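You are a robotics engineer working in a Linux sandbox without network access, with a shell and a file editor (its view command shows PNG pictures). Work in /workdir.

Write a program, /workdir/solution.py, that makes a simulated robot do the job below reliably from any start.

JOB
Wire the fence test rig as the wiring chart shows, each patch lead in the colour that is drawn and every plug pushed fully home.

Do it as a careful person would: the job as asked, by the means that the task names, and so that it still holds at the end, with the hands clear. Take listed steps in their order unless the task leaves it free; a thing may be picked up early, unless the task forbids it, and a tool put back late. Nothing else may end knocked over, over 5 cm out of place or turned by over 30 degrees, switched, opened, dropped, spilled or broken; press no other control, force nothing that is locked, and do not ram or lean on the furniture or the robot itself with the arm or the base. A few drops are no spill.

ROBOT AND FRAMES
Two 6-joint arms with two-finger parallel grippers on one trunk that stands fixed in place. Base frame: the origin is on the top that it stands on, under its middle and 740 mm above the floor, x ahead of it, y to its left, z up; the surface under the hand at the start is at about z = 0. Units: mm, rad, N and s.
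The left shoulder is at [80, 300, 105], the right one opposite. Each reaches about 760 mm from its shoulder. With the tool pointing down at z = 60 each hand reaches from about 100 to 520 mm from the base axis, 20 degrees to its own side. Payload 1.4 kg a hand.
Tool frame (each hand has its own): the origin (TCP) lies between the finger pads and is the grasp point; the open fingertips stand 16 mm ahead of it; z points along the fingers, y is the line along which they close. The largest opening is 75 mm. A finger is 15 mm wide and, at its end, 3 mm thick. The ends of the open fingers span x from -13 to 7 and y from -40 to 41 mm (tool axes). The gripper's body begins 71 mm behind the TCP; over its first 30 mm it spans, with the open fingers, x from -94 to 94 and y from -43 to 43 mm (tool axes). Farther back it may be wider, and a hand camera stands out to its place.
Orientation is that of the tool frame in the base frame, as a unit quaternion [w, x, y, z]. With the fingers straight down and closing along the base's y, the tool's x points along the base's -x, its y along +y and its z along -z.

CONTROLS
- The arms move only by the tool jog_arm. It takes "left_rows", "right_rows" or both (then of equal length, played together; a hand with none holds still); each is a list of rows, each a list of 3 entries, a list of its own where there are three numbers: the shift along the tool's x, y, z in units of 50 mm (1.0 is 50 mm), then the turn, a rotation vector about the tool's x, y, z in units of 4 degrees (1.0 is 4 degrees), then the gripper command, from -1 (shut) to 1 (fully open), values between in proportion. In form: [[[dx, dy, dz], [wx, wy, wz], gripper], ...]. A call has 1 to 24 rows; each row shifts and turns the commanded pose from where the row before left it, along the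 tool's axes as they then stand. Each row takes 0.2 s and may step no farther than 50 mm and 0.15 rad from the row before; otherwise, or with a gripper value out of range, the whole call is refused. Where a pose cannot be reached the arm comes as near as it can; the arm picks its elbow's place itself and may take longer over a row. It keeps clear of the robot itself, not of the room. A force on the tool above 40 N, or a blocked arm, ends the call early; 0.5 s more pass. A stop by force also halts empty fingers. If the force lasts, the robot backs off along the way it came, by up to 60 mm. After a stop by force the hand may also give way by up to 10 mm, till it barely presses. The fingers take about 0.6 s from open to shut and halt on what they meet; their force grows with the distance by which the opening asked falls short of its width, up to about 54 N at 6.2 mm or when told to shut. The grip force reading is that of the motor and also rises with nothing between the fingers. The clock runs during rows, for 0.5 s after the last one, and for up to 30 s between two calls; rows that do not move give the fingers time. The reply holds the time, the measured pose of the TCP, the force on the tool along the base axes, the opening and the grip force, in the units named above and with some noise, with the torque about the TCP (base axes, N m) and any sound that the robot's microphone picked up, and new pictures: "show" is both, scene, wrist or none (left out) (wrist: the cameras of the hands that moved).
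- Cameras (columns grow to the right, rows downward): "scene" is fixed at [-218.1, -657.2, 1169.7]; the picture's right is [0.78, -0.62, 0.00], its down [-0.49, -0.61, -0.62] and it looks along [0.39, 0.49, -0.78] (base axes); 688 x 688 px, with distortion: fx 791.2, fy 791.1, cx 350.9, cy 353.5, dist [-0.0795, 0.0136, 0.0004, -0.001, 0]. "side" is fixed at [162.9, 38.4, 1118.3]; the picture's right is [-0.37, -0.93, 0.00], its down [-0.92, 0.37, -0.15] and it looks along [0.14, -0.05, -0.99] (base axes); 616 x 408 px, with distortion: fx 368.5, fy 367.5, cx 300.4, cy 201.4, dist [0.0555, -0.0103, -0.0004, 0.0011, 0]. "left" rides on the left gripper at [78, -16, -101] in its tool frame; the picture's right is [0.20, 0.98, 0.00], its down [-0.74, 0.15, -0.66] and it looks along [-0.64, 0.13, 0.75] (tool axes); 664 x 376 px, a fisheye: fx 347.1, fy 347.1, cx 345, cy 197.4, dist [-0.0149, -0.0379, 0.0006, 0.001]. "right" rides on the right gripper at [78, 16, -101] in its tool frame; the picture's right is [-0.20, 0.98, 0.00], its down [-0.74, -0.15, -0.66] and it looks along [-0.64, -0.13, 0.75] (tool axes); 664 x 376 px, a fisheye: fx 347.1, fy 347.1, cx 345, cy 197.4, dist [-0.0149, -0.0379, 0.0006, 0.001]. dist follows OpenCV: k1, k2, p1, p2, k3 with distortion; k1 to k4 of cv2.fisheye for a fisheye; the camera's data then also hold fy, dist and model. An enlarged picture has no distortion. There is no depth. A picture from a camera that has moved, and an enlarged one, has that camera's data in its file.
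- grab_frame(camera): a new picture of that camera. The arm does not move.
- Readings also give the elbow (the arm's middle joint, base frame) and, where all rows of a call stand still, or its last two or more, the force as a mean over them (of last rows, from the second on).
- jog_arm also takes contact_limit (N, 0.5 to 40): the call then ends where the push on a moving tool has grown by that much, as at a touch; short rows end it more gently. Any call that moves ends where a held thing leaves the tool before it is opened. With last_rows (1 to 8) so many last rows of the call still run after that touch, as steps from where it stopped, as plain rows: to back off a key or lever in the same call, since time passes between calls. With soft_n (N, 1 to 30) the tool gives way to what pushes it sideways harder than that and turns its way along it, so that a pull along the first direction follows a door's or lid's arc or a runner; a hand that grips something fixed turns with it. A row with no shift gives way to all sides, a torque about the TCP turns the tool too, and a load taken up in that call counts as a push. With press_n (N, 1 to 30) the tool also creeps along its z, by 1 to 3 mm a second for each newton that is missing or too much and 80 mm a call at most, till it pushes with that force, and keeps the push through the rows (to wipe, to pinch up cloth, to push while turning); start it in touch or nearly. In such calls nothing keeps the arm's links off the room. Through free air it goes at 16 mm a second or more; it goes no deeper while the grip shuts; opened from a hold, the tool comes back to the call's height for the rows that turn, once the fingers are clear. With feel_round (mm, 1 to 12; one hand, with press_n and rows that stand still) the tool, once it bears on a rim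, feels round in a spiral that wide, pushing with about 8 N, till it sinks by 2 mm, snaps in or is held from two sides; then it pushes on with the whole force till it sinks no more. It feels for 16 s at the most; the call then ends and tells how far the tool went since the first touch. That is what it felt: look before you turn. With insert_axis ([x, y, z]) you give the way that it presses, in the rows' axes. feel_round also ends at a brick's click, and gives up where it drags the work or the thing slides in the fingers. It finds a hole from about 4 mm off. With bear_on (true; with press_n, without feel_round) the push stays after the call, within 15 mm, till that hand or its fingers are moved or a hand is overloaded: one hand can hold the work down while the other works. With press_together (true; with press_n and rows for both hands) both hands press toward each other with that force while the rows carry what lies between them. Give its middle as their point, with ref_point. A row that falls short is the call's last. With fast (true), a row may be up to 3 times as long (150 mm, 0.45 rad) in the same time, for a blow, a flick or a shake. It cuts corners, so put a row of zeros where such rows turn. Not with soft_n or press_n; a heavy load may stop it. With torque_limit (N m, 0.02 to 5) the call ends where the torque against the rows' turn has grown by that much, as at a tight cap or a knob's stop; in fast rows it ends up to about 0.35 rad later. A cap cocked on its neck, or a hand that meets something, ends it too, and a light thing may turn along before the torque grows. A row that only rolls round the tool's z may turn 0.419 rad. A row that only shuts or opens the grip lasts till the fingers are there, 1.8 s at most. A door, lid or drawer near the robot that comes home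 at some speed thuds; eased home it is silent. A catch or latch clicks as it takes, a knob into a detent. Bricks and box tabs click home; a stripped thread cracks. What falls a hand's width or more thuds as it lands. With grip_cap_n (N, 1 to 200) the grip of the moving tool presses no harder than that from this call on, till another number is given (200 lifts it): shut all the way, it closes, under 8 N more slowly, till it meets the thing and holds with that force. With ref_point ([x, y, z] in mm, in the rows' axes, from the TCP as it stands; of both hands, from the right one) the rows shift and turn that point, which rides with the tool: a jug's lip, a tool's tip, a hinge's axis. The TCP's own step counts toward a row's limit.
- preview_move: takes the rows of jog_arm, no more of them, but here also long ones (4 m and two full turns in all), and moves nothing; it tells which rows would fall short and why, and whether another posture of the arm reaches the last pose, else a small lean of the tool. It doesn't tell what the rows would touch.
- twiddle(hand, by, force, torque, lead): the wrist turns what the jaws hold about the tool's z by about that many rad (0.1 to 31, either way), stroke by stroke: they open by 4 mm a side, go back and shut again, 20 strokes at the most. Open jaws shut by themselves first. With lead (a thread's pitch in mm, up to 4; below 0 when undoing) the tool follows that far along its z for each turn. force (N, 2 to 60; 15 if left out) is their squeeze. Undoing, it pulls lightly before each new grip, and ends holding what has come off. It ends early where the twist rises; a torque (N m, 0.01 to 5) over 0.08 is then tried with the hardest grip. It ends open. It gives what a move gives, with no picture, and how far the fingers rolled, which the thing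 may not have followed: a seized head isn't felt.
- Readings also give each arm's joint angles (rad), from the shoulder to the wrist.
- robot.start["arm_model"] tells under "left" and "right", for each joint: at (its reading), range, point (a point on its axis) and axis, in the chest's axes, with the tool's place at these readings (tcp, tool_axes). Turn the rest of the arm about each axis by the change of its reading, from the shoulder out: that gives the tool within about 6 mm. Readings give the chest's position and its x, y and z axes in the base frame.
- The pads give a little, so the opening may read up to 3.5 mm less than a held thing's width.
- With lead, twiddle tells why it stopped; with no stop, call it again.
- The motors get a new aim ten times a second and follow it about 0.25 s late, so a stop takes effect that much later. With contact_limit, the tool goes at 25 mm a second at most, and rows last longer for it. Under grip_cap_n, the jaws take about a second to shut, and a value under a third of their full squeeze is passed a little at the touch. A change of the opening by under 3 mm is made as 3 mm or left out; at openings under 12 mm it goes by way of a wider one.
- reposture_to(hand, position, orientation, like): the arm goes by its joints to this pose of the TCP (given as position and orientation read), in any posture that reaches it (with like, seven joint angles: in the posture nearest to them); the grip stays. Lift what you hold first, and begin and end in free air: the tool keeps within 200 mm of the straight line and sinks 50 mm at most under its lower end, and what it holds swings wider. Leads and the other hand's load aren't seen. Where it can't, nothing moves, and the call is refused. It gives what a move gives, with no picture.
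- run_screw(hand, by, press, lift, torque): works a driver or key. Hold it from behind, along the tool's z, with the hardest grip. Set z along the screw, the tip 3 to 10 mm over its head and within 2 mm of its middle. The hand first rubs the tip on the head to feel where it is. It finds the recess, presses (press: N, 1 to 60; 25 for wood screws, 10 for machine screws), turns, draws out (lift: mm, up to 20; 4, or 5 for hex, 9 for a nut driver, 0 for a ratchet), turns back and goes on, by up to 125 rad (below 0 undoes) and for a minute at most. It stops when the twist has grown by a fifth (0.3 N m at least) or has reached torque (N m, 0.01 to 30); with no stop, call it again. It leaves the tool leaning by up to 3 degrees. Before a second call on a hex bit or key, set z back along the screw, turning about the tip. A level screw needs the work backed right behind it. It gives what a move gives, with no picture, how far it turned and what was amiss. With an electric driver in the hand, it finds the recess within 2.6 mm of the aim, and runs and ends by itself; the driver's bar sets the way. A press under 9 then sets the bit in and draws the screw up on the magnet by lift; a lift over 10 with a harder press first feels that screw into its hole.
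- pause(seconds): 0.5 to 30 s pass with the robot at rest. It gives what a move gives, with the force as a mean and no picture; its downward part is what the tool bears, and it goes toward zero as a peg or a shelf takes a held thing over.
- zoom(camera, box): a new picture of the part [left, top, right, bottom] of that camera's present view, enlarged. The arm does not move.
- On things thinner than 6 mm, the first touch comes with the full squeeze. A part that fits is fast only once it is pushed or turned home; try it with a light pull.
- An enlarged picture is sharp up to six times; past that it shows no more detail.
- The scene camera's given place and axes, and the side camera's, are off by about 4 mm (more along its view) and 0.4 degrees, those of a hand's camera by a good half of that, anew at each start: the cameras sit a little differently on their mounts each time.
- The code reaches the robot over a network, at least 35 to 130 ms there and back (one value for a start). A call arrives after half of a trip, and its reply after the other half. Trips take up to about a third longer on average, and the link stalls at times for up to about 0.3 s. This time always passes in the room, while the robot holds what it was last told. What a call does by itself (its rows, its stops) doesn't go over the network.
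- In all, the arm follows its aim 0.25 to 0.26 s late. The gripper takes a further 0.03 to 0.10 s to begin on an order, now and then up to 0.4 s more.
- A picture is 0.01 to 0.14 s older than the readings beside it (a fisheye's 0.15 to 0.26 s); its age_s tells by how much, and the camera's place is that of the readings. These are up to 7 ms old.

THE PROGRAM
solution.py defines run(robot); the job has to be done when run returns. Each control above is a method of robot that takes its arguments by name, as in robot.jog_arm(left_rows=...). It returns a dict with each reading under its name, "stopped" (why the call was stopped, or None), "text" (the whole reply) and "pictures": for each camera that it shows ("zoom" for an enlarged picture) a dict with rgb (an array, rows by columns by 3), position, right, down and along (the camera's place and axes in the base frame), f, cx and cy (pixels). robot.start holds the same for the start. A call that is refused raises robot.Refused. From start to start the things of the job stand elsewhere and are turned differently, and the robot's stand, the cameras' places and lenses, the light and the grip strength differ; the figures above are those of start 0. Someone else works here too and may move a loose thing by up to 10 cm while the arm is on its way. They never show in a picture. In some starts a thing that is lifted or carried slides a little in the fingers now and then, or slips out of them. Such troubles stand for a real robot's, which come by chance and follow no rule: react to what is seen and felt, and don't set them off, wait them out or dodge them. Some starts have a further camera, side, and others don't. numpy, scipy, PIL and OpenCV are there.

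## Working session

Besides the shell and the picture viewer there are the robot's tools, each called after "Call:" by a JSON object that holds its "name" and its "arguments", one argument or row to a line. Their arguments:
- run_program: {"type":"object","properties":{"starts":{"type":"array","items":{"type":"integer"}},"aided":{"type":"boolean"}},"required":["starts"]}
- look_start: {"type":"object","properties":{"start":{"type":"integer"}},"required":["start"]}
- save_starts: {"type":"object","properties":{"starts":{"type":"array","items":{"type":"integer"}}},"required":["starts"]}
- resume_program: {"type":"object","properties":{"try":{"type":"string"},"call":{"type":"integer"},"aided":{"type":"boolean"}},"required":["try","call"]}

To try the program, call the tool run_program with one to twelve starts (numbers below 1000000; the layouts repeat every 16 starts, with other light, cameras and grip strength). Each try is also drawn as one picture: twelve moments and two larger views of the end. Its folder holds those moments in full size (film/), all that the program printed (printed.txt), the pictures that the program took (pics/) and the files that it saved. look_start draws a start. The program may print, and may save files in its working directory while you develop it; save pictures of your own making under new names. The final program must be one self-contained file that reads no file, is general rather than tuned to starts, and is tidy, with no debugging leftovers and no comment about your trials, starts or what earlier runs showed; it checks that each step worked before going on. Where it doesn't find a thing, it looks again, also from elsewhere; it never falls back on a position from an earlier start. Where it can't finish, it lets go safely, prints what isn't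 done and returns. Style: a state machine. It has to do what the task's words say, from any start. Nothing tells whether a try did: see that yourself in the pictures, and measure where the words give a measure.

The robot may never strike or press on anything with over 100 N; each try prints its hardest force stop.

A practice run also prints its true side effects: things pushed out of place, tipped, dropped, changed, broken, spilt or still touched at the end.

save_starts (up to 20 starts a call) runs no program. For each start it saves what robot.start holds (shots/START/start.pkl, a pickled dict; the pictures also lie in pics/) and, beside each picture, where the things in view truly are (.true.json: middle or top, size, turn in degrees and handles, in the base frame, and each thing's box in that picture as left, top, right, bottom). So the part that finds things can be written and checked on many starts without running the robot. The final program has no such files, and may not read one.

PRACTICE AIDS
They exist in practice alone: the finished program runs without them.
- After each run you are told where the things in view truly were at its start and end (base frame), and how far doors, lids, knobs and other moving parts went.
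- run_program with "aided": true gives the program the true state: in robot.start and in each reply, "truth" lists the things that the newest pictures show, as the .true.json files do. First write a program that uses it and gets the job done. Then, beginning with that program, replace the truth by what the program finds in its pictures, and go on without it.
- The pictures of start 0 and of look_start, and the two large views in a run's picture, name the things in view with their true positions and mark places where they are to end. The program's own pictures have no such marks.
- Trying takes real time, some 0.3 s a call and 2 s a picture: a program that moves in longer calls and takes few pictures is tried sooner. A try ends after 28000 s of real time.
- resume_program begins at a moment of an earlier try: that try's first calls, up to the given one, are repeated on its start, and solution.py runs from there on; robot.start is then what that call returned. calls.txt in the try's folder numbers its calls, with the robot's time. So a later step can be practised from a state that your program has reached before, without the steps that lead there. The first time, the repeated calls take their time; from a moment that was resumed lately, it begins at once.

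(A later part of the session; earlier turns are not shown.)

```bash
cd /workdir; cat src/m8_job.py
```

```text
# ---------------------------------------------------------------- the job, as a state machine

class State(enum.Enum):
    CALIBRATE = enum.auto()
    SURVEY = enum.auto()
    CHOOSE = enum.auto()
    INSPECT = enum.auto()
    GRASP = enum.auto()
    AIM = enum.auto()
    SEEK = enum.auto()
    PRESS = enum.auto()
    RELEASE = enum.auto()
    RELAY = enum.auto()
    LAY_DOWN = enum.auto()
    TUG = enum.auto()
    CHECK = enum.auto()
    RESEAT = enum.auto()
    RECOVER = enum.auto()
    FINISH = enum.auto()
    DONE = enum.auto()


class Job:
    """One method for each state; each returns the next state."""
    SEARCH_POSES = [  # of the left hand (x, y, z, heading, tilt), mirrored for the right
        (240, 130, 140, -0.3, 0.5), (260, 60, 120, -0.1, 0.45), (220, 220, 170, -0.6, 0.5), (200, 120, 170, 0., 0.6),
        (280, 100, 150, 0.3, 0.4), (280, 100, 150, -0.7, 0.4)]
    CALIBRATION_POSES = [  # of the left hand (distance from the rig, y, z, heading, tilt, roll)
        (190, 40, 90, -0.5, 0.7, -0.43), (110, 40, 90, 0., 0., 0.), (110, 170, 90, -0.5, 0.35, 0.43),
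        (270, 170, 160, 0., 0.7, -0.43), (110, 170, 90, 0.5, 0.7, -0.43), (110, 170, 90, 0.5, 0.7, 0.43),
        (110, 300, 90, -0.5, 0.7, -0.43), (90, 250, 70, 0., 0.7, 0.)]
    ENOUGH = 0.55  # a view's worth at which the bench is seen well
    RECOVERIES = 12  # stopped moves after which the job is given up

    def __init__(self, robot):
        self.cell = Cell(robot)
        self.calibration = self.cell.calibration
        self.bench = self.planner = self.move = self.arm = self.hole = self.line = None
        self.posts, self.leads, self.doubtful, self.checked = [], [], [], False
        self.moves = self.searches = self.unseen = self.recoveries = self.attempts = 0

    @property
    def rig(self):
        return self.calibration.rig

    def run(self, state=State.CALIBRATE):
        while state is not State.DONE:
            try:
                state = getattr(self, state.name.lower())()
            except (Blocked, self.cell.robot.Refused) as trouble:
                print('%s: %s' % (state.name.lower(), trouble))
                self.recoveries += 1
                state = State.DONE if state is State.FINISH else State.RECOVER

    # -------- getting to know the rig

    def calibrate(self):
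        if not all(self.find_rig(arm) and self.calibrate_arm(arm) for arm in self.cell.arms.values()):
            print('The rig was not found.')
            return State.FINISH
        for view in list(self.calibration.sightings):
            self.calibration.note(view, measure_sockets(view, self.calibration.rig, 3.))
        self.calibration.solve()
        self.bench = Bench(self.calibration, self.cell.filled)
        self.planner = Planner(self.cell, self.bench)
        for hand, depth, y, heading in itertools.product(HANDS, range(-70, 360, 70), range(-60, 660, 90), (-0.9, 0., 0.9)):
            position = np.array([self.rig.origin[0] - depth, y * self.cell.arms[hand].side, 160.])
            q = self.cell.reach(hand, position, tool_axes(heading, 0.1), 0., 25.)
            if q is not None and self.bench.in_zone(position):
                worth = self.bench.worth(self.cell.imagine(hand, q, 0.), Bench.COARSE)
                self.posts.append((hand, q, position, cv2.erode(worth, np.ones((3, 3)))))
        return State.SURVEY

    def find_rig(self, arm):
        """Looks about until this arm's camera has seen the charge controller twice."""
        count = 0
        for x, y, z, heading, tilt in self.SEARCH_POSES:
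            q = self.cell.reach(arm.hand, np.array([x, y * arm.side, z]), tool_axes(heading * arm.side, tilt),
                                WIDE_OPEN, 20.)
            if q is not None and count < 2:
                self.cell.travel(arm, q)
                view = self.cell.look(arm)
                self.calibration.note(view, find_controller(view))
                count += view in self.calibration.sightings
        if count:
            if self.calibration.rig is None:
                self.calibration.guess_rig()
            self.calibration.solve(1.5)
        return count > 0

    def calibrate_arm(self, arm):
        """Measures the sockets from many sides, and the fingertips in the same pictures."""
        calibration = self.calibration
        views = [view for view in calibration.sightings if view.hand == arm.hand]
        for view in views:
            calibration.note(view, measure_sockets(view, calibration.rig, 8.))
        calibration.solve(0.3)
        for distance, y, z, heading, tilt, roll in self.CALIBRATION_POSES:
            rot = tool_axes(heading * arm.side, 0.) @ turn([-roll * arm.side, 0., 0.]) @ turn([0., -tilt, 0.])
            face = calibration.rig.socket('BAT -')[0]
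            choices = [self.cell.reach(arm.hand, np.array([face - distance - back, y * arm.side, z + back / 2]), rot,
                                       WIDE_OPEN, 30.) for back in (0., 25., 50.)]
            for q in [q for q in choices if q is not None][:1]:
                self.cell.travel(arm, q)
                views.append(self.cell.look(arm))
                calibration.note(views[-1], measure_sockets(views[-1], calibration.rig, 10.))
                calibration.solve(0.3)
        tips = [find_fingertip([calibration.place(view) for view in views], side) for side in (-1, 1)]
        calibration.fingertips += [(arm.hand,) + tip for tip in tips if tip is not None]
        return calibration.solve(0.3) < 0.02 and sum(view in calibration.sightings for view in views) >= 4

    # -------- finding the leads

    def survey(self):
        """Takes pictures from above until the parts of the bench that may have changed are seen."""
        posts, wanted = list(self.posts), np.maximum(self.bench.interest, 0.4 * (self.searches > 1))
        random = np.random.default_rng(self.moves + self.searches)
        luck = list(random.uniform(1. if self.searches < 2 else 0.5, 1., len(posts)))
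        while posts:
            quality = cv2.resize(self.bench.quality, wanted.shape[::-1], interpolation=cv2.INTER_AREA)
            need = wanted * (1 - quality / 0.6)
            gains = np.array([(need * np.maximum(np.minimum(worth, self.ENOUGH) - quality, 0)).sum()
                              for _, _, _, worth in posts])
            if gains.max() < (3.5 if self.searches else 11.):
                break
            ways = np.array([np.linalg.norm(self.cell.arms[hand].pose[0] - position) + 300 * self.cell.arms[hand].parked
                             for hand, _, position, _ in posts])
            best = int(np.argmax(gains * luck / (1 + ways / 700)))
            (hand, q, _, _), _ = posts.pop(best), luck.pop(best)
            try:
                self.cell.travel(self.cell.arms[hand], q, 0.)
            except NoWay:
                continue
            self.bench.add(self.steadied(self.cell.look(self.cell.arms[hand])))
        return State.CHOOSE

    def steadied(self, view):
        """Uses the sockets in a view to better the calibration and the view's own pose."""
        sockets = measure_sockets(view, self.rig, 7., self.cell.filled)
        if len(sockets) > 2 and len(self.calibration.sightings) < 44:
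            self.calibration.note(view, sockets)
            self.calibration.solve(rounds=2)
        self.calibration.refine(view, sockets)
        return view

    def choose(self):
        """Pairs the plugs up and picks the next move; looks harder first if some have gone missing."""
        if self.moves >= 70 or len(self.cell.filled) == len(SOCKETS):
            return State.FINISH if self.checked or self.moves >= 70 else State.CHECK
        if self.cell.pops:
            return State.CHECK
        found = [lead for colour in COLOURS for lead in find_leads(self.bench, colour, self.leads)]
        anchored = {end for lead in found for end in lead.ends}
        lost = [lead for lead in self.leads if len(lead.loose) == 1 and lead.ends[1 - lead.loose[0]] not in anchored]
        unseen = len(SOCKETS) - len(self.cell.filled) - sum(len(lead.loose) for lead in found)
        self.move = self.planner.choose(found) if unseen <= self.unseen or self.searches > 1 else None
        if self.move is None:
            self.searches += 1
            if self.searches > 1:
                self.bench.forget()
            return State.SURVEY if self.searches <= 4 else State.FINISH
        self.leads, self.arm, self.unseen = found + lost, self.cell.arms[self.move.grip.hand], unseen
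        self.moves, self.searches, self.attempts, self.checked = self.moves + 1, 0, 0, False
        return State.INSPECT if self.move.piece is None else State.TUG

    def disturbed(self, margin=55.):
        """Forgets the part of the bench that the present move may have changed."""
        move, hand = self.move, self.arm.pose[0][None]
        before = np.vstack([move.lead.outline] + [end_point(self.rig, end) for end in move.lead.ends])
        if move.landing is None:
            self.bench.forget(np.vstack([before, hand, hand - 190 * self.rig.axes[:, 0]]), margin)
        else:
            touching = [lead.outline for lead in self.leads if beyond(lead.outline, before).min() < 10]
            self.bench.forget(np.vstack(touching + [before]), margin)
            self.bench.forget(np.vstack([move.landing.outline, hand]), margin + 25.)
            self.bench.expect(move.landing.outline)

    def setback(self, what):
        print('%s %s plug' % (what, self.move.plug.colour))
        self.planner.setbacks.append(self.move.plug.position)
        self.bench.forget(self.move.lead.outline, 110.)
        return State.SURVEY

    # -------- picking a plug up

    def inspect(self):
        """Hovers over the plug and measures how it lies."""
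        move, arm = self.move, self.arm
        position, rot = move.grip.pose(move.plug)
        self.cell.travel(arm, self.cell.reach(arm.hand, position + HOVER * UP, rot, PICK_OPENING, 0.), PICK_OPENING)
        arm.settle(position + HOVER * UP, rot)
        view = self.cell.look(arm, move.plug.around((-30, 0, 32), (-21, 21)))
        plug = fit_plug(view, move.plug, (3.5, 3., 2., 0.2, 0.06, 0.09))
        if plug.score < 0.55 or not shows_colour(view, plug):
            return self.setback('Could not make out a')
        plug.position[2] = max(REST_HEIGHT, plug.position[2] - 1.2)
        move.lead.ends[move.end] = plug
        return State.GRASP

    def grasp(self):
        move, arm = self.move, self.arm
        position, rot = move.grip.pose(move.plug, 0.8 + 3.7 * (self.planner.troubles(move.plug) % 2))
        arm.slide(position + 19 * UP, rot, 2)
        arm.slide(position, rot, 4, 2)
        lying = move.plug.into(*arm.pose)
        arm.grip(0.)
        if not self.holding():
            arm.grip(PICK_OPENING - 4)
            arm.slide(position + HOVER * UP, rot, 3)
            return self.setback('Got no clean hold of a')
        pin = unit(lying.axes[:, 0] * [1, 0, 1])
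        arm.held = Plug(lying.colour, lying.position * [1, 0, 1], np.array([pin, [0, 1, 0], np.cross(pin, [0, 1, 0])]).T)
        return State.AIM if move.socket else State.RELAY if move.flight else State.LAY_DOWN

    def holding(self):
        return 12.2 < self.arm.width < 15.2

    # -------- plugging it in

    def tip(self):
        """The held pin's tip from the hole, in the rig's axes."""
        return (self.arm.held.out_of(*self.arm.pose).at(PIN_END) - self.hole) @ self.rig.axes

    def joints_at(self, offset):
        return self.arm.joints_for(*plugging_pose(self.arm.held, self.rig, self.hole, offset))

    def aim(self):
        """Holds the pin before the socket and measures both in one picture."""
        arm, name = self.arm, self.move.socket
        self.attempts += 1
        self.hole = self.rig.socket(name) if self.attempts == 1 else self.hole
        pose = plugging_pose(arm.held, self.rig, self.hole, (-10., 0., 0.))
        goal = self.cell.reach(arm.hand, *pose, 14., 3.)
        if self.attempts > 6 or goal is None or self.cell.reach(
                arm.hand, *plugging_pose(arm.held, self.rig, self.hole, (SEATED, 0., 0.)), 14., 1.) is None:
            return State.LAY_DOWN
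        if self.attempts == 1:
            self.cell.travel(arm, goal)
        else:
            arm.slide(*pose, 3, 0)
        arm.settle(*pose)
        if not self.holding():
            return State.RECOVER
        names = sorted(SOCKETS, key=lambda other: (abs(SOCKETS[other][0] - SOCKETS[name][0]), other in self.cell.filled))[:2]
        guess = arm.held.out_of(*arm.pose)
        view = self.cell.look(arm, np.vstack([centre + box_corners((0,), (-15, 15), (-15, 15)) for centre in (
            guess.at(-BODY_HALF), self.rig.socket(names[0]), self.rig.socket(names[1]))]))
        plug = fit_plug(view, guess, (3., 0.6, 3., 0.2, 0.12, 0.015))
        if plug.score < 0.5:
            return State.AIM
        arm.held, self.hole = plug.into(view.tcp, view.tool), self.rig.socket(name) + socket_shift(view, self.rig, names, plug)
        turned = np.linalg.norm(turn_vector(plugging_pose(arm.held, self.rig, self.hole, 0 * UP)[1] @ pose[1].T))
        return State.SEEK if np.linalg.norm(self.tip()[1:]) < 5. and turned < 0.06 else State.AIM

    def seek(self):
        """Wipes the pin lightly over the socket in a spiral, and feels whether it has sunk in."""
        wide = 3.2 + 0.4 * self.attempts
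        self.arm.glide([self.joints_at((depth, 0., 0.)) for depth in (-8., -6., -4., -4.)])
        offsets = [(-2., 0., 0.), (0., 0., 0.), (1., 0., 0.)] + [
            (1., radius * math.cos(0.9 * k), radius * math.sin(0.9 * k)) for k, radius in enumerate(np.linspace(0.6, wide, 21))]
        self.arm.glide([self.joints_at(offset) for offset in offsets], [0., 0., 1.] + [2.] * 21)
        self.cell.heard, self.line = '', self.tip()[1:]
        if self.push((10., 10., 2), (10., 10., 2)) and self.tip()[0] > 5.:
            return State.PRESS
        return self.draw_back()

    def push(self, *strokes):
        """Moves the pin along the socket's axis by strokes of (depth, force, rows). False if it was stopped."""
        commands = [self.arm.aim]
        for depth, force, rows in strokes:
            q = self.joints_at(np.r_[depth, self.line])
            commands += list(np.linspace(commands[-1], q + self.arm.push_offset(q, force), rows + 1)[1:])
        return self.arm.send(commands[1:])

    def draw_back(self):
        self.push((5., 0., 2), (-6., -3., 3), (-12., 0., 2), (-12., 0., 1))
        return State.AIM if self.holding() else State.RECOVER

    def press(self):
        """Pushes and eases off, each time harder, until the plug has snapped home."""
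        for force in (26., 30., 34.):
            ran = self.push((12., force, 4), (12., force, 2), (SEATED, 0., 5), (SEATED, 0., 1))
            if 'snap' in self.cell.heard or ran and self.tip()[0] > SEATED - 1.2:
                return State.RELEASE
            if not ran or self.tip()[0] < 5.:
                break
        return self.draw_back()

    def release(self):
        """Lets go and checks in a picture that the plug sits flush; if not, takes hold again."""
        arm, move = self.arm, self.move
        guess, (position, rot) = arm.held.out_of(*arm.pose), arm.pose
        arm.grip(24.)
        view = self.cell.look(arm, guess.at(-BODY_HALF) + box_corners((0, 27), (-16, 16), (-16, 16)))
        plug = fit_plug(view, guess, (3., 1.5, 1.5, 0.2, 0.04, 0.04))
        if plug.score > 0.6 and self.rig.to_rig(plug.at(BODY_HALF))[0] < -3. and self.attempts < 4:
            arm.grip(0.)
            arm.held, self.attempts, self.cell.heard = plug.into(view.tcp, view.tool), self.attempts + 1, ''
            return State.PRESS if self.holding() else State.RECOVER
        arm.held = None
        arm.slide(position + 30 * UP - 5 * self.rig.axes[:, 0], rot, 3, 0)
        self.cell.filled.append(move.socket)
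        self.planner.laid.clear()
        self.disturbed()
        move.lead.ends[move.end] = move.socket
        return State.RESEAT if self.doubtful else State.CHOOSE if len(self.cell.filled) == len(SOCKETS) else State.SURVEY

    # -------- making sure that the plugs have stayed in

    def check(self):
        """Looks at all the seated plugs from above, for any that have been pulled out or stand proud."""
        self.cell.pops, self.checked, self.moves = 0, True, self.moves + 1
        names = list(SOCKETS)
        for group in (names[:4], names[4:8], names[8:12], names[12:]):
            middle = np.mean([self.rig.socket(name) for name in group], 0)
            arm, group = self.cell.arms[HANDS[int(middle[1] < 0)]], [name for name in group if name in self.cell.filled]
            q = self.cell.reach(arm.hand, middle - 55 * self.rig.axes[:, 0] + 95 * UP, tool_axes(self.rig.heading, 0.), 60., 8.)
            if group and q is not None:
                self.cell.travel(arm, q, 60.)
                for first in range(0, len(group), 2):
                    self.check_plugs(arm, group[first:first + 2])
        return State.RESEAT

    def check_plugs(self, arm, names):
        homes = [Plug(SOCKETS[name][1], self.rig.socket(name) - BODY_HALF * self.rig.axes[:, 0], self.rig.axes) for name in names]
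        view = self.cell.look(arm, np.vstack([home.around((-45, 30), (-18, 18)) for home in homes]))
        for name, home in zip(names, homes):
            plug = fit_plug(view, home, (5., 1.5, 0.7, 0.2, 0.04, 0.04))
            if locate_disc(view, self.rig, name, 5.) is not None:
                self.unplugged(name)
            elif plug.score < 0.5 or not shows_colour(view, plug):
                self.doubtful.append((name, home))
            elif (home.position - plug.position) @ self.rig.axes[:, 0] > 3.:
                self.doubtful.append((name, plug))

    def unplugged(self, name):
        """Takes note that a plug has left its socket."""
        print('The plug in %s has come out' % name)
        self.cell.filled.remove(name)
        wire = next(wire for wire in CHART if name in wire)
        fallen = Plug(wire[2], end_point(self.rig, name) * [1, 1, 0], self.rig.axes)
        self.leads = [lead for lead in self.leads if not set(lead.ends) & set(wire)]
        if set(wire) & set(self.cell.filled):
            self.leads.append(Lead(wire[2], [fallen if each == name else each for each in wire[:2]]))
        self.bench.forget(arch(self.rig, wire), 90.)

    def reseat(self):
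        """Puts the open fingers round a doubtful plug, to look at it closely and push it home if need be."""
        if not self.doubtful:
            return State.SURVEY if len(self.cell.filled) < len(SOCKETS) else State.CHOOSE
        name, plug = self.doubtful.pop()
        wire, self.hole = next(wire for wire in CHART if name in wire), self.rig.socket(name)
        grip = Grip(HANDS[int(self.hole[1] < 0)])
        (position, rot), arm = grip.pose(plug), self.cell.arms[grip.hand]
        self.cell.travel(arm, arm.joints_for(position + HOVER * UP, rot), 24.)
        arm.settle(position + HOVER * UP, rot)
        view = self.cell.look(arm, plug.around((-30, 0, 32), (-21, 21)))
        plug = fit_plug(view, plug, (4., 2., 1.5, 0.2, 0.06, 0.06))
        if plug.score < 0.5 and locate_disc(view, self.rig, name, 5.) is not None:
            self.unplugged(name)
        if plug.score < 0.5 or self.rig.to_rig(plug.at(BODY_HALF))[0] > -2.5:
            return State.RESEAT
        arm.slide(*grip.pose(plug), 5, 2)
        self.cell.filled.remove(name)
        self.move = Move(Lead(wire[2], list(wire[:2]), arch(self.rig, wire)[:, :2]), wire.index(name), grip, name)
        self.arm, self.attempts, self.checked, self.cell.heard = arm, 2, False, ''
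        arm.held = plug.into(*arm.pose)
        arm.grip(0.)
        self.line = self.tip()[1:]
        return State.PRESS if self.holding() else State.RELEASE

    # -------- putting things down

    def relay(self):
        """Hoists the whole lead by the held plug, carries it and folds it down at its new place."""
        self.arm.glide(list(np.linspace(self.arm.joints, self.move.flight[0], 3)[1:-1]) + self.move.flight)
        if not self.holding():
            return State.RECOVER
        self.set_down(self.move.spot)
        self.move.lead.ends, self.move.lead.path = self.move.landing.ends, self.move.landing.path
        return State.SURVEY

    def laying_pose(self, spot):
        position, rot = holding_pose(self.arm.held, spot.position + 1.5 * UP, spot.heading)
        return np.maximum(position, [-1e4, -1e4, 1. - (rot @ FINGERTIP)[2]]), rot

    def lay_down(self):
        """Lays the held plug on the move's spot, or on a clear one nearby."""
        arm, spots = self.arm, self.planner.spots(self.rig.along(self.arm.pose[0]))
        for spot in spots if self.move.spot is None else [self.move.spot] + spots:
            position, rot = self.laying_pose(spot)
            over = self.cell.reach(arm.hand, position + 20 * UP, rot, PICK_OPENING, 4.)
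            if over is not None and self.cell.reach(arm.hand, position, rot, PICK_OPENING, 4.) is not None:
                self.cell.travel(arm, over)
                self.set_down(spot)
                return State.SURVEY
        self.set_down(None)
        return State.SURVEY

    def set_down(self, spot):
        """Lowers the held plug onto the spot under it, if any, and lets go."""
        arm = self.arm
        if spot is not None:
            arm.slide(*self.laying_pose(spot), 4)
        laid, arm.held = arm.held.out_of(*arm.pose), None
        arm.grip(PICK_OPENING)
        position, rot = arm.pose
        arm.slide(position + HOVER * UP, rot, 3, 0)
        self.disturbed()
        self.move.lead.ends[self.move.end] = laid
        self.planner.laid.append(laid.position)

    def tug(self):
        """Pinches a cable and draws it away from the boxes."""
        move, arm = self.move, self.arm
        position, rot = move.grip.pose(move.piece, 0.)
        self.planner.setbacks.append(move.piece.position)
        self.cell.travel(arm, self.cell.reach(arm.hand, position + HOVER * UP, rot, PICK_OPENING, 0.), 17.)
        arm.settle(position + HOVER * UP, rot)
        arm.slide(position, rot, 5, 2)
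        arm.grip(0.)
        if arm.width < 6.:
            position, rot = move.grip.pose(move.spot, 3.)
            arm.slide(position, rot, 8)
        arm.grip(17.)
        arm.slide(position + HOVER * UP, rot, 3, 0)
        self.disturbed(80.)
        return State.SURVEY

    # -------- when things go wrong, and the end

    def recover(self):
        """After a drop or a stop: lets go safely and looks at the whole bench anew."""
        arm = self.arm
        if arm is not None and arm.held is not None:
            if self.holding() and self.recoveries <= self.RECOVERIES:
                self.move.spot = self.move.landing = None
                return State.LAY_DOWN
            print('Lost hold of a %s plug' % arm.held.colour)
            arm.held = None
            arm.grip(PICK_OPENING)
        if self.bench is None or self.recoveries > self.RECOVERIES:
            return State.FINISH
        self.bench.forget()
        return State.SURVEY

    def finish(self):
        for arm in self.cell.arms.values():
            if not arm.parked:
                self.cell.park(arm)
        undone = ['%s to %s (%s)' % wire for wire in CHART if not set(wire[:2]) <= set(self.cell.filled)]
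        print('Not wired: ' + '; '.join(undone) if undone else 'The rig is wired as the chart shows.')
        return State.DONE


def run(robot):
    Job(robot).run()
```

```bash
cd /workdir; cat src/m1_geom.py src/m2_rig.py
```

```text
"""Wires the fence test rig with the two arms, guided by the hand cameras.

The arms calibrate themselves on the rig's sockets. Then, lead by lead: map the bench, trace the
cables to pair the plugs, pick up a plug, measure how it sits in the fingers, find the socket's
hole with a light touch, push until it snaps home and check it. Units: mm, rad, N.
"""
import dataclasses
import enum
import itertools
import math

import cv2
import numpy as np
from scipy.spatial import ConvexHull, cKDTree
from scipy.spatial.transform import Rotation

HANDS = ('left', 'right')
UP = np.array([0., 0., 1.])


# ---------------------------------------------------------------- geometry

def unit(v):
    v = np.asarray(v, float)
    return v / (np.linalg.norm(v, axis=-1, keepdims=True) + 1e-12)


def wrap(angle):
    return (angle + math.pi) % (2 * math.pi) - math.pi


def skew(a):
    return np.array([[0., -a[2], a[1]], [a[2], 0., -a[0]], [-a[1], a[0], 0.]])


def turn(vector):
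    """Rotation matrix of a rotation vector."""
    angle = math.sqrt(vector[0] ** 2 + vector[1] ** 2 + vector[2] ** 2)
    if angle < 1e-12:
        return np.eye(3)
    k = skew(vector) / angle
    return np.eye(3) + math.sin(angle) * k + (1 - math.cos(angle)) * k @ k


def turn_vector(matrix):
    return Rotation.from_matrix(matrix).as_rotvec()


def level(heading):
    """Level unit vector with that heading."""
    return np.array([math.cos(heading), math.sin(heading), 0.])


def tool_axes(heading, tilt):
    """Tool orientation with the fingers tilted from straight down toward that heading."""
    return turn(UP * heading) @ turn([0., -tilt, 0.]) @ np.diag([-1., 1., -1.])


def beyond(points, shape):
    """How far points lie outside a shape's convex hull (negative: inside), seen from above."""
    sides = ConvexHull(shape[:, :2], qhull_options='QJ').equations
    return (points[..., :2] @ sides[:, :2].T + sides[:, 2]).max(-1)


def sample(image, pixels, border=0.):
    """Bilinear look-up at pixels of shape (..., 2)."""
    flat = np.nan_to_num(pixels.reshape(-1, 2), nan=-1e4).astype(np.float32)
    count = len(flat)
    padded = np.zeros((-(-count // 512) * 512, 2), np.float32)
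    padded[:count] = np.clip(flat, -1e4, 1e4)
    out = cv2.remap(image, padded.reshape(-1, 512, 2), None, cv2.INTER_LINEAR,
                    borderMode=cv2.BORDER_CONSTANT, borderValue=(border,) * 4)
    return out.reshape((-1,) + image.shape[2:])[:count].reshape(pixels.shape[:-1] + image.shape[2:])


def blur(image, sigma):
    return cv2.GaussianBlur(image, (0, 0), sigma)


class Chain:
    """Kinematics of one arm, over its six moving joints."""
    MOVING = [0, 1, 3, 4, 5, 6]

    def __init__(self, start, hand):
        model, chest = start['arm_model'][hand], np.array(start['chest position'], float)
        self.home = np.array(model['at'], float)[self.MOVING]
        self.limits = np.array(model['range'], float)[self.MOVING]
        self.points = np.array(model['point'], float)[self.MOVING] + chest
        self.axes = unit(np.array(model['axis'], float)[self.MOVING])
        self.tcp = np.array(model['tcp'], float) + chest
        self.tool = Rotation.from_matrix(np.array(model['tool_axes'], float).T).as_matrix()

    def links(self, q):
        """TCP, tool axes, and each joint's axis and a point on it."""
        rot, shift, axes, points = np.eye(3), np.zeros(3), [], []
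        for axis, point, angle in zip(self.axes, self.points, q - self.home):
            axes.append(rot @ axis)
            points.append(rot @ point + shift)
            step = turn(axis * angle)
            shift = shift + rot @ (point - step @ point)
            rot = rot @ step
        return rot @ self.tcp + shift, rot @ self.tool, np.array(axes), np.array(points)

    def pose(self, q):
        return self.links(q)[:2]

    def jacobian(self, q, offset=(0., 0., 0.)):
        """Shift (rows 0-2) and turn (rows 3-5) per joint, of a point given in the tool frame."""
        tcp, rot, axes, points = self.links(q)
        return np.vstack([np.cross(axes, tcp + rot @ offset - points).T, axes.T])

    def solve(self, position, rot, guess):
        """Joint angles for a pose, and their least distance to a limit (negative: out of reach)."""
        q, weight = np.array(guess, float), np.array([1., 1., 1., 200., 200., 200.])
        for _ in range(30):
            tcp, now, axes, points = self.links(q)
            error = np.r_[position - tcp, turn_vector(rot @ now.T)] * weight
            if np.linalg.norm(error) < 0.02:
                break
            jac = np.vstack([np.cross(axes, tcp - points).T, axes.T]) * weight[:, None]
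            step = np.linalg.solve(jac.T @ jac + 25 * np.eye(6), jac.T @ error)
            q += step * min(1., 0.5 / np.abs(step).max())
        return q, self.margin(q) if np.linalg.norm(error) < 0.5 else -1.

    def margin(self, q):
        return min((q - self.limits[:, 0]).min(), (self.limits[:, 1] - q).min())


class View:
    """A hand camera's picture. `origin` and `axes` (columns: right, down, along) are its true pose."""

    def __init__(self, picture, hand, postures, opening):
        self.rgb = np.asarray(picture['rgb'], np.float32)
        self.hand, self.postures, self.joints, self.opening = hand, postures, postures[hand], opening
        self.focal = np.array([picture['f'], picture.get('fy', picture['f'])], float)
        self.centre = np.array([picture['cx'], picture['cy']], float) - 0.5
        self.fisheye = np.array(picture['dist'], float) if picture.get('model') == 'fisheye' else None
        self.origin = self.axes = self.tcp = self.tool = None

    def _bend(self, angle):
        k, t = self.fisheye, angle * angle
        return angle * (1 + t * (k[0] + t * (k[1] + t * (k[2] + t * k[3]))))

    def pixels(self, points):
        """Pixels of base-frame points; NaN behind the camera or past the lens's edge."""
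        local = (np.asarray(points, float) - self.origin) @ self.axes
        radius = np.hypot(local[..., 0], local[..., 1]) + 1e-9
        angle = np.arctan2(radius, local[..., 2])
        reach = np.tan(np.minimum(angle, 1.4)) if self.fisheye is None else self._bend(angle)
        reach = np.where(angle < 1.02, reach, np.nan)
        return local[..., :2] * (reach / radius)[..., None] * self.focal + self.centre

    def local_rays(self, pixels):
        """Unit rays in the camera's own axes."""
        plane = (np.asarray(pixels, float) - self.centre) / self.focal
        radius = np.linalg.norm(plane, axis=-1) + 1e-9
        angle = np.arctan(radius)
        if self.fisheye is not None:
            for _ in range(8):
                angle = angle + radius - self._bend(angle)
        return np.concatenate([plane * (np.sin(angle) / radius)[..., None], np.cos(angle)[..., None]], -1)

    def at_height(self, pixels, height):
        """Where the pixels' rays meet a level plane."""
        rays = self.local_rays(pixels) @ self.axes.T
        return self.origin + rays * ((height - self.origin[2]) / np.minimum(rays[..., 2], -0.02))[..., None]

    def shows(self, points, margin=0.):
        pixels, size = np.nan_to_num(self.pixels(points), nan=-1e4), np.array(self.rgb.shape[1::-1])
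        return ((pixels >= margin) & (pixels <= size - 1 - margin)).all(-1)

    def hidden_by_hand(self, margin=0.004):
        """Mask of the picture's part that the camera's own gripper covers (margin in rad)."""
        mask = np.zeros(self.rgb.shape[:2], np.uint8)
        half = self.opening / 2
        parts = [np.vstack([box_corners((x0, x1), (side * half, side * (half + thick)), (z,))
                            for z, x0, x1, thick in FINGER[k:k + 2]]) for side in (-1, 1) for k in range(3)]
        parts.append(box_corners((-94., 22.), (-max(half + 22, 34), max(half + 22, 34)), (-101., -69.)))
        for part in parts:
            local = (self.tcp + part @ self.tool.T - self.origin) @ self.axes
            flat = local[:, :2] / np.maximum(local[:, 2:], 5.)
            hull = cv2.convexHull(flat.astype(np.float32))[:, 0]
            steps = np.linspace(0, 1, 24, endpoint=False)[None, :, None]
            line = (hull[:, None] * (1 - steps) + np.roll(hull, -1, 0)[:, None] * steps).reshape(-1, 2)
            if self.fisheye is not None:
                radius = np.linalg.norm(line, axis=1, keepdims=True) + 1e-9
                line = line / radius * self._bend(np.minimum(np.arctan(radius), 1.3))
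            cv2.fillPoly(mask, [np.round(line * self.focal + self.centre).astype(np.int32)], 1)
        grow = 2 * round(margin * self.focal[0]) + 1
        return cv2.dilate(mask, cv2.getStructuringElement(cv2.MORPH_ELLIPSE, (grow, grow))) > 0


# ---------------------------------------------------------------- the hand's shape (tool frame)

FINGERTIP = np.array([6.5, 0., 15.3])  # the lowest point of the shut fingers, as their camera sees it
FINGER = np.array([  # sections of one finger: z, x from, x to, thickness
    [15., -13., 7., 2.5], [0., -22., 9., 4.], [-56., -64., 19., 21.], [-71., -94., 21., 21.]])


def box_corners(*sides):
    return np.array(list(itertools.product(*sides)), float)


def hand_cloud(opening):
    """Points all over the hand: its fingers (first), the gripper's body, its motor and the camera."""
    def block(*spans):
        return box_corners(*[np.linspace(low, high, math.ceil((high - low) / 16) + 1) for low, high in spans])

    half, fingers = opening / 2, []
    for z in np.linspace(15., -71., 12):
        front, back, thick = [np.interp(-z, -FINGER[:, 0], FINGER[:, k]) for k in (1, 2, 3)]
        fingers.append(box_corners(np.linspace(front, back, 4), (-half - thick, half + thick), (z,)))
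    wide = max(44., half + 22.)
    return np.vstack(fingers + [block((-94., 22.), (-wide, wide), (-101., -71.)),
                                block((-72., -8.), (-32., 32.), (-190., -101.)),
                                block((74., 101.), (-31., 31.), (-123., -96.))])


# ---------------------------------------------------------------- the rig

SOCKET_HEIGHT, DISC_RADIUS = 35., 8.9
SOCKETS = {  # name: (distance along the row from its left end, colour of the disc)
    'SOLAR +': (0., 'red'), 'SOLAR -': (34., 'black'),
    'BATTERY +': (110., 'red'), 'BATTERY -': (144., 'black'),
    'PV +': (222., 'red'), 'PV -': (256., 'black'), 'BAT +': (290., 'red'), 'BAT -': (324., 'black'),
    'OUT +': (358., 'red'), 'OUT -': (392., 'black'),
    'ENERGISER -': (471., 'black'), 'ENERGISER +': (505., 'red'),
    'ENERGISER EARTH': (539., 'green'), 'ENERGISER FENCE': (573., 'yellow'),
    'METER FENCE': (650., 'yellow'), 'METER EARTH': (684., 'green')}
CHART = [  # the wiring chart: left socket, right socket, colour of the lead
    ('SOLAR +', 'PV +', 'red'), ('SOLAR -', 'PV -', 'black'),
    ('BATTERY +', 'BAT +', 'red'), ('BATTERY -', 'BAT -', 'black'),
    ('OUT +', 'ENERGISER +', 'red'), ('OUT -', 'ENERGISER -', 'black'),
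    ('ENERGISER EARTH', 'METER EARTH', 'green'), ('ENERGISER FENCE', 'METER FENCE', 'yellow')]
BOXES = np.array([  # rig frame (x into the fronts, y to the left, z up): low corner, high corner
    [[0, -59, 0], [75, 25, 74]], [[0, -171, 0], [75, -83, 98]], [[0, -419, 0], [75, -195, 84]],
    [[0, -601, 0], [75, -443, 110]], [[0, -709, 0], [75, -625, 94]],
    [[40, -72, 60], [75, 38, 215]],  # the solar panel
    [[95, -720, 0], [200, 40, 500]]], float)  # the chart's board
BENCH = np.array([[-510., -915.], [280., 250.]])  # the part of the bench's top that is safe to use, likewise


class Rig:
    """Pose of the row of boxes: the origin lies on the bench under its leftmost socket."""

    def __init__(self, x, y, heading):
        self.origin, self.heading = np.array([x, y, 0.]), heading
        self.axes = turn(UP * heading)

    def to_base(self, points):
        return np.asarray(points, float) @ self.axes.T + self.origin

    def to_rig(self, points):
        return (np.asarray(points, float) - self.origin) @ self.axes

    def socket(self, name):
        return self.to_base([0., -SOCKETS[name][0], SOCKET_HEIGHT])

    def along(self, point):
        """How far to the right of the leftmost socket a point lies."""
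        return -self.to_rig(point)[..., 1]


def obstacles(filled):
    """The boxes and the plugs in those sockets, as low and high corners in the rig's frame."""
    plugs = [[[-38., -SOCKETS[name][0] - 7.5, SOCKET_HEIGHT - 7.5], [0., -SOCKETS[name][0] + 7.5, SOCKET_HEIGHT + 7.5]]
             for name in filled]
    return np.concatenate([BOXES, np.reshape(plugs, (-1, 2, 3))])


def colour_maps(rgb):
    """How red, green and yellow each pixel is: above 1 for the full colour, about 0 for grey."""
    r, g, b = np.moveaxis(rgb, -1, 0)
    total = r + g + b + 30.
    return {'red': (r - np.maximum(g, b) - 2 * np.maximum(g - b, 0)) / total / 0.2,
            'green': (g - np.maximum(r, b)) / total / 0.09,
            'yellow': (np.minimum(r, g) - b) / total / 0.2}


def controller_discs(origin, rays):
    """Where the controller's three evenly spaced red discs must lie to be seen along these rays."""
    points = rays * np.abs(np.linalg.svd((rays * [[1], [-2], [1]]).T)[2][-1])[:, None]
    return origin + points * (SOCKETS['OUT +'][0] - SOCKETS['PV +'][0]) / np.linalg.norm(points[2] - points[0])


def find_controller(view):
    """The controller's three red discs, known by their blue surround and level row: [(name, pixel)]."""
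    red, discs = colour_maps(view.rgb)['red'], []
    blue = (view.rgb[..., 2] - view.rgb[..., 0]) / (view.rgb.sum(-1) + 30.) > 0.12
    _, _, stats, middles = cv2.connectedComponentsWithStats((red > 0.35).astype(np.uint8))
    around = np.array([[math.cos(a), math.sin(a)] for a in np.linspace(0, 2 * math.pi, 16, endpoint=False)])
    for (_, _, width, height, area), middle in zip(stats[1:], middles[1:]):
        if (area > max(15, 0.45 * width * height) and max(width, height) < 2.5 * min(width, height)
                and sample(blue.astype(np.float32), middle + around * [width, height] * 0.8).mean() > 0.7):
            discs.append(middle)
    for pixels in itertools.combinations(sorted(discs, key=lambda pixel: -pixel[0]), 3):
        a, b, c = controller_discs(view.origin, view.local_rays(pixels) @ view.axes.T)
        if np.linalg.norm((a + c) / 2 - b) < 3 and abs(b[2] - SOCKET_HEIGHT) < 110 and unit(a - c)[1] > 0.85:
            return list(zip(('PV +', 'BAT +', 'OUT +'), pixels))
    return []


def face_pixels(view, rig, flat):
    """Pixels of points (y, z of the rig) on the boxes' fronts."""
    return view.pixels(rig.to_base(np.concatenate([np.zeros(flat.shape[:-1] + (1,)), flat], -1)))


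def locate_disc(view, rig, name, reach):
    """Pixel of an empty socket's middle, within reach of where it is expected, by its symmetry; or None."""
    middle, step = np.array([-SOCKETS[name][0], SOCKET_HEIGHT]), 0.25
    line = np.arange(-reach - 14, reach + 14.01, step)
    patch = blur(sample(view.rgb, face_pixels(view, rig, middle + np.stack(np.meshgrid(line, line), -1))), 1.5)
    angles = np.linspace(0, 2 * math.pi, 24, endpoint=False)
    polar = np.arange(0.8, 11.7, 0.7)[:, None, None] * np.stack([np.cos(angles), np.sin(angles)], 1)

    def rings(shifts):
        return sample(patch, (shifts[..., None, None, :] + polar - line[0]) / step)

    def roundness(values):
        values = values - values.mean((-3, -2), keepdims=True)
        return (values.mean(-2) ** 2).mean((-2, -1)) / ((values ** 2).mean((-3, -2, -1)) + 2.)

    grid = np.arange(-reach, reach + 0.01, 1.)
    shifts = np.stack(np.meshgrid(grid, grid), -1).reshape(-1, 2)
    shift = shifts[roundness(rings(shifts)).argmax()]
    for _ in range(4):
        values = rings(shift + np.array([[0, 0], [step, 0], [-step, 0], [0, step], [0, -step]]))
        odd = values - np.roll(values, 12, 2)
        odd = (odd - odd.mean(1, keepdims=True)).reshape(5, -1)
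        slope = np.stack([odd[1] - odd[2], odd[3] - odd[4]], 1) / (2 * step)
        shift = shift - np.clip(np.linalg.solve(slope.T @ slope + np.eye(2), slope.T @ odd[0]), -0.7, 0.7)
    values = rings(shift)
    tints = {colour: tint.mean() for colour, tint in colour_maps(values[5:9]).items()}
    seen = max(tints, key=tints.get) if max(tints.values()) > 0.3 else 'black'
    if roundness(values) < 0.72 or seen != SOCKETS[name][1]:
        return None
    return face_pixels(view, rig, middle + shift)


def measure_sockets(view, rig, reach, filled=()):
    """The empty sockets that show whole and large enough: [(name, pixel)]."""
    found, hidden = [], view.hidden_by_hand().astype(np.float32)
    for name in SOCKETS:
        ray = rig.socket(name) - view.origin
        grain = np.linalg.norm(ray) / view.focal[0] / max(unit(ray) @ rig.axes[:, 0], 0.01)
        outline = view.pixels(rig.socket(name) + box_corners((0,), (-9, 0, 9), (-9, 0, 9)) @ rig.axes.T)
        if name not in filled and grain < 2.2 and sample(hidden, outline, 1.).max() == 0:
            found.append((name, locate_disc(view, rig, name, reach)))
    return [(name, pixel) for name, pixel in found if pixel is not None]


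def rim_points(view, rig, name, shift, reach, hidden):
    """Edge points between a socket's disc and its white outline, on spokes from the presumed middle.

    Returns each spoke's direction (y, z of the rig) and how far outside the nominal radius the edge lies.
    """
    angles = np.linspace(0, 2 * math.pi, 60, endpoint=False)
    spokes = np.stack([np.cos(angles), np.sin(angles)], 1)
    middle = np.array([-SOCKETS[name][0], SOCKET_HEIGHT]) + shift
    grain = np.linalg.norm(rig.socket(name) - view.origin) / view.focal[0]
    step = max(0.06, grain / 3)
    radii = np.arange(-reach - 3 * step, reach + 3.01 * step, step)
    flat = middle + spokes[:, None] * (DISC_RADIUS + radii)[None, :, None]
    pixels = view.pixels(rig.to_base(np.concatenate([np.zeros(flat.shape[:2] + (1,)), flat], -1)))
    white = sample(view.rgb.min(-1), pixels)
    free = sample(hidden.astype(np.float32), pixels, 1.).max(1) == 0
    slope = cv2.GaussianBlur(np.gradient(white, axis=1), (5, 1), 1.)
    best = slope[:, 2:-2].argmax(1) + 2
    rows = np.arange(len(best))
    before, peak, after = slope[rows, best - 1], slope[rows, best], slope[rows, best + 1]
    offset = radii[best] + step * 0.5 * (before - after) / np.minimum(before - 2 * peak + after, -1e-6)
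    good = free & (peak >= before) & (peak >= after) & (peak * max(grain, 0.2) / step > 4.)
    return spokes[good], offset[good]


def fit_rim(spokes, offsets, tolerance, free_radius):
    """Robust shift of a circle (and change of its radius) from edge offsets; also the inlier mask."""
    design = np.c_[spokes, np.ones(len(spokes))]
    damping = np.diag([1e-3, 1e-3, 1e-3 if free_radius else 30.])
    picks = np.random.default_rng(0).integers(len(spokes), size=(80, 3))
    trials = np.linalg.solve(design[picks].transpose(0, 2, 1) @ design[picks] + damping,
                             design[picks].transpose(0, 2, 1) @ offsets[picks][..., None])[..., 0]
    solution = trials[(np.abs(trials @ design.T - offsets) < tolerance).sum(1).argmax()]
    for _ in range(3):
        inliers = np.abs(design @ solution - offsets) < tolerance
        solution = np.linalg.solve(design[inliers].T @ design[inliers] + damping, design[inliers].T @ offsets[inliers])
    return solution, inliers


def find_fingertip(views, side):
    """An open finger's outer corner, dark in all these views: its tool-frame place and camera ray; or None."""
    step, corner = 0.2, FINGERTIP + [0., side * (views[0].opening / 2 + 1.9), 0.]
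    out, ahead = np.meshgrid(np.arange(-16, 16, step), np.arange(-26, 12, step))
    plane = corner + np.stack([0 * out, side * out, ahead], -1)
    patches = [np.log(sample(view.rgb.max(-1), view.pixels(view.tcp + plane @ view.tool.T)) + 20.) for view in views]
    patch = blur(np.percentile(patches, 65, axis=0).astype(np.float32), 1.2)
    outline = np.array([(0.19 * back, -back, 1., 0.19) for back in np.linspace(1., 13., 16)]
                       + [(across, -0.2, 0., 1.) for across in np.linspace(-1.7, -0.6, 8)])
    shifts = box_corners(np.arange(-9, 9, step), np.arange(-10, 10, step))[:, None]
    outside, inside = [sample(patch, (shifts + outline[:, :2] + way * outline[:, 2:] + [16, 26]) / step)
                       for way in (0.4, -0.4)]
    contrast = np.tanh((outside - inside) / 0.6).mean(1)
    if contrast.max() < 0.15:
        return None
    view, shift = views[0], shifts[contrast.argmax(), 0]
    return corner, unit(view.tcp + view.tool @ (corner + [0., side * shift[0], shift[1]]) - view.origin) @ view.axes


class Calibration:
    """Estimates the errors of the arms' kinematics, the cameras' mounts and the rig's pose.

    Per arm: 6 joint zeros, 3 sags, the camera's shift and turn in the tool frame, the hand's length.
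    Last come the rig's x, y and heading.
    """
    ARM = 16
    SPREAD = np.array(([0.035] * 6 + [0.004] * 3 + [2.2] * 3 + [0.003] * 3 + [4.]) * 2 + [100., 100., 0.03])
    PLAY = np.array([0.0022, 0.0014, 0.001, 0.0024, 0.0018, 0.0024])  # of each joint, from view to view

    def __init__(self, start):
        self.chains = {hand: Chain(start, hand) for hand in HANDS}
        self.mounts = {}
        for hand in HANDS:
            picture, rot = start['pictures'][hand], orientation(start, hand)
            axes = np.array([picture['right'], picture['down'], picture['along']], float).T
            self.mounts[hand] = (rot.T @ (np.array(picture['position']) - start[hand + '_position']),
                                 Rotation.from_matrix(rot.T @ axes).as_matrix())
        self.values, self.prior = np.zeros_like(self.SPREAD), np.zeros_like(self.SPREAD)
        self.sightings, self.fingertips, self.rig = {}, [], None

    def _part(self, hand):
        return slice(self.ARM * HANDS.index(hand), self.ARM * (HANDS.index(hand) + 1))

    def _levers(self, hand, q):
        """Gravity's lever about the three pitch joints, of order 1."""
        tcp, _, axes, points = self.chains[hand].links(q)
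        weights = np.array([0.3 * points[2] + 0.5 * points[3] + 0.2 * tcp, 0.7 * points[3] + 0.3 * tcp,
                            0.5 * points[5] + 0.5 * tcp]) - points[1:4]
        return (weights[:, 0] * axes[1:4, 1] - weights[:, 1] * axes[1:4, 0]) / [250., 250., 100.]

    def error(self, hand, q):
        """True minus read joint angles."""
        values = self.values[self._part(hand)]
        return values[:6] + np.r_[0., values[6:9] * self._levers(hand, q), 0., 0.]

    def links(self, hand, q):
        """True TCP, tool axes, joint axes and points on them, at these readings."""
        tcp, tool, axes, points = self.chains[hand].links(q + self.error(hand, q))
        return tcp + tool[:, 2] * self.values[self._part(hand)][15], tool, axes, points

    def tool_pose(self, hand, q):
        return self.links(hand, q)[:2]

    def joints_for(self, hand, position, rot, guess):
        """Readings at which the tool truly has that pose, and their margin to the joints' limits."""
        true, margin = self.chains[hand].solve(position - rot[:, 2] * self.values[self._part(hand)][15], rot, guess)
        read = true - self.error(hand, true)
        return read, min(margin, self.chains[hand].margin(read))

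    def mount(self, hand):
        values, (origin, axes) = self.values[self._part(hand)], self.mounts[hand]
        return origin + values[9:12], turn(values[12:15]) @ axes

    def place(self, view, play=0.):
        """Gives a view its true pose."""
        origin, axes = self.mount(view.hand)
        view.tcp, view.tool = self.tool_pose(view.hand, view.joints + play)
        view.origin, view.axes = view.tcp + view.tool @ origin, view.tool @ axes
        return view

    @staticmethod
    def _sighting(view, sockets):
        return [name for name, _ in sockets], view.local_rays([pixel for _, pixel in sockets])

    def note(self, view, sockets):
        if sockets:
            self.sightings[view] = self._sighting(view, sockets)

    def guess_rig(self):
        """First pose of the rig, from the sightings of the controller."""
        middle = np.mean([controller_discs(view.origin, rays @ view.axes.T)[1]
                          for view, (_, rays) in self.sightings.items()], 0)
        self.values[-3:] = self.prior[-3:] = [middle[0], middle[1] + SOCKETS['BAT +'][0], 0.]
        self.rig = Rig(*self.values[-3:])

    @staticmethod
    def _ray_terms(origin, axes, points, rays):
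        """Angular residuals of measured rays, and their change per shift and turn of the camera."""
        offsets = points - origin
        distance, rays = np.linalg.norm(offsets, axis=1), rays @ axes.T
        first = unit(np.cross(rays, axes[:, 1]))
        across = np.stack([first, np.cross(rays, first)], 1)
        residual = np.einsum('nij,nj->ni', across, unit(offsets)).ravel()
        slope = np.concatenate([-across / distance[:, None, None], np.cross(across, rays[:, None])], 2)
        return residual, slope.reshape(-1, 6)

    def _view_terms(self, view, names, rays):
        self.place(view)
        points = np.array([self.rig.socket(name) for name in names])
        residual, slope = self._ray_terms(view.origin, view.axes, points, rays)
        _, _, axes, pivots = self.links(view.hand, view.joints)
        joints = slope @ np.vstack([np.cross(axes, view.origin - pivots).T, axes.T])
        shifts, jac = slope[:, :3] @ view.tool, np.zeros((len(residual), len(self.values)))
        jac[:, self._part(view.hand)] = np.c_[joints, joints[:, 1:4] * self._levers(view.hand, view.joints),
                                              shifts, slope[:, 3:] @ view.tool, shifts[:, 2]]
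        swing = np.repeat(np.cross(UP, points - self.rig.origin), 2, 0)
        jac[:, -3:] = -np.c_[slope[:, :2], (slope[:, :3] * swing).sum(1)]
        return residual, jac, joints * self.PLAY

    @staticmethod
    def _weight(view, residual, scatter, noise):
        """Weight matrix of a view's residuals: the joints' play is shared, and strays count less."""
        variance, shared = np.full(len(residual), (noise / view.focal[0]) ** 2 + 1e-4 ** 2), scatter @ scatter.T
        own = (variance * np.linalg.solve(shared * 400 + np.diag(variance), residual)).reshape(-1, 2)
        weight = np.linalg.inv(shared + np.diag(variance + np.repeat((own ** 2).sum(1), 2) / 2))
        return weight / max(1., residual @ weight @ residual / (3. * len(residual)))

    def refine(self, view, sockets):
        """Takes the joints' play out of one view's pose, by the sockets that it shows."""
        if len(sockets) > 1:
            residual, _, scatter = self._view_terms(view, *self._sighting(view, sockets))
            play = self.PLAY * (scatter.T @ self._weight(view, residual, scatter, 0.3) @ residual)
            self.place(view, -play)

    def solve(self, noise=0.15, rounds=6):
        """Robust least squares over all sightings (noise in pixels). Returns their median misfit in rad."""
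        for _ in range(rounds):
            normal = np.diag(self.SPREAD ** -2.)
            gradient, misfits = normal @ (self.values - self.prior), []
            for view, (names, rays) in self.sightings.items():
                residual, jac, scatter = self._view_terms(view, names, rays)
                weight = self._weight(view, residual, scatter, noise)
                normal, gradient = normal + jac.T @ weight @ jac, gradient + jac.T @ weight @ residual
                misfits += list(np.linalg.norm(residual.reshape(-1, 2), axis=1))
            for hand, corner, ray in self.fingertips:
                residual, slope = self._ray_terms(*self.mount(hand), corner[None], ray[None])
                jac = np.zeros((2, len(self.values)))
                jac[:, self._part(hand)][:, 9:15] = slope / 0.001
                normal, gradient = normal + jac.T @ jac, gradient + jac.T @ residual / 0.001
            self.values -= np.linalg.solve(normal, gradient)
            self.rig = Rig(*self.values[-3:])
        for view in self.sightings:
            self.place(view)
        return float(np.median(misfits))


def orientation(reply, hand):
    w, x, y, z = reply[hand + '_orientation']
    return Rotation.from_quat([x, y, z, w]).as_matrix()


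def read_joints(reply, hand, chain):
    """The joint readings, refined by the finer reading of the TCP's position."""
    q = np.array(reply[hand + '_joint angles'], float)[Chain.MOVING]
    jac = chain.jacobian(q)[:3]
    gap = np.array(reply[hand + '_position']) - chain.pose(q)[0]
    return q + jac.T @ np.linalg.solve(jac @ jac.T + 1e4 * np.eye(3), gap)
```

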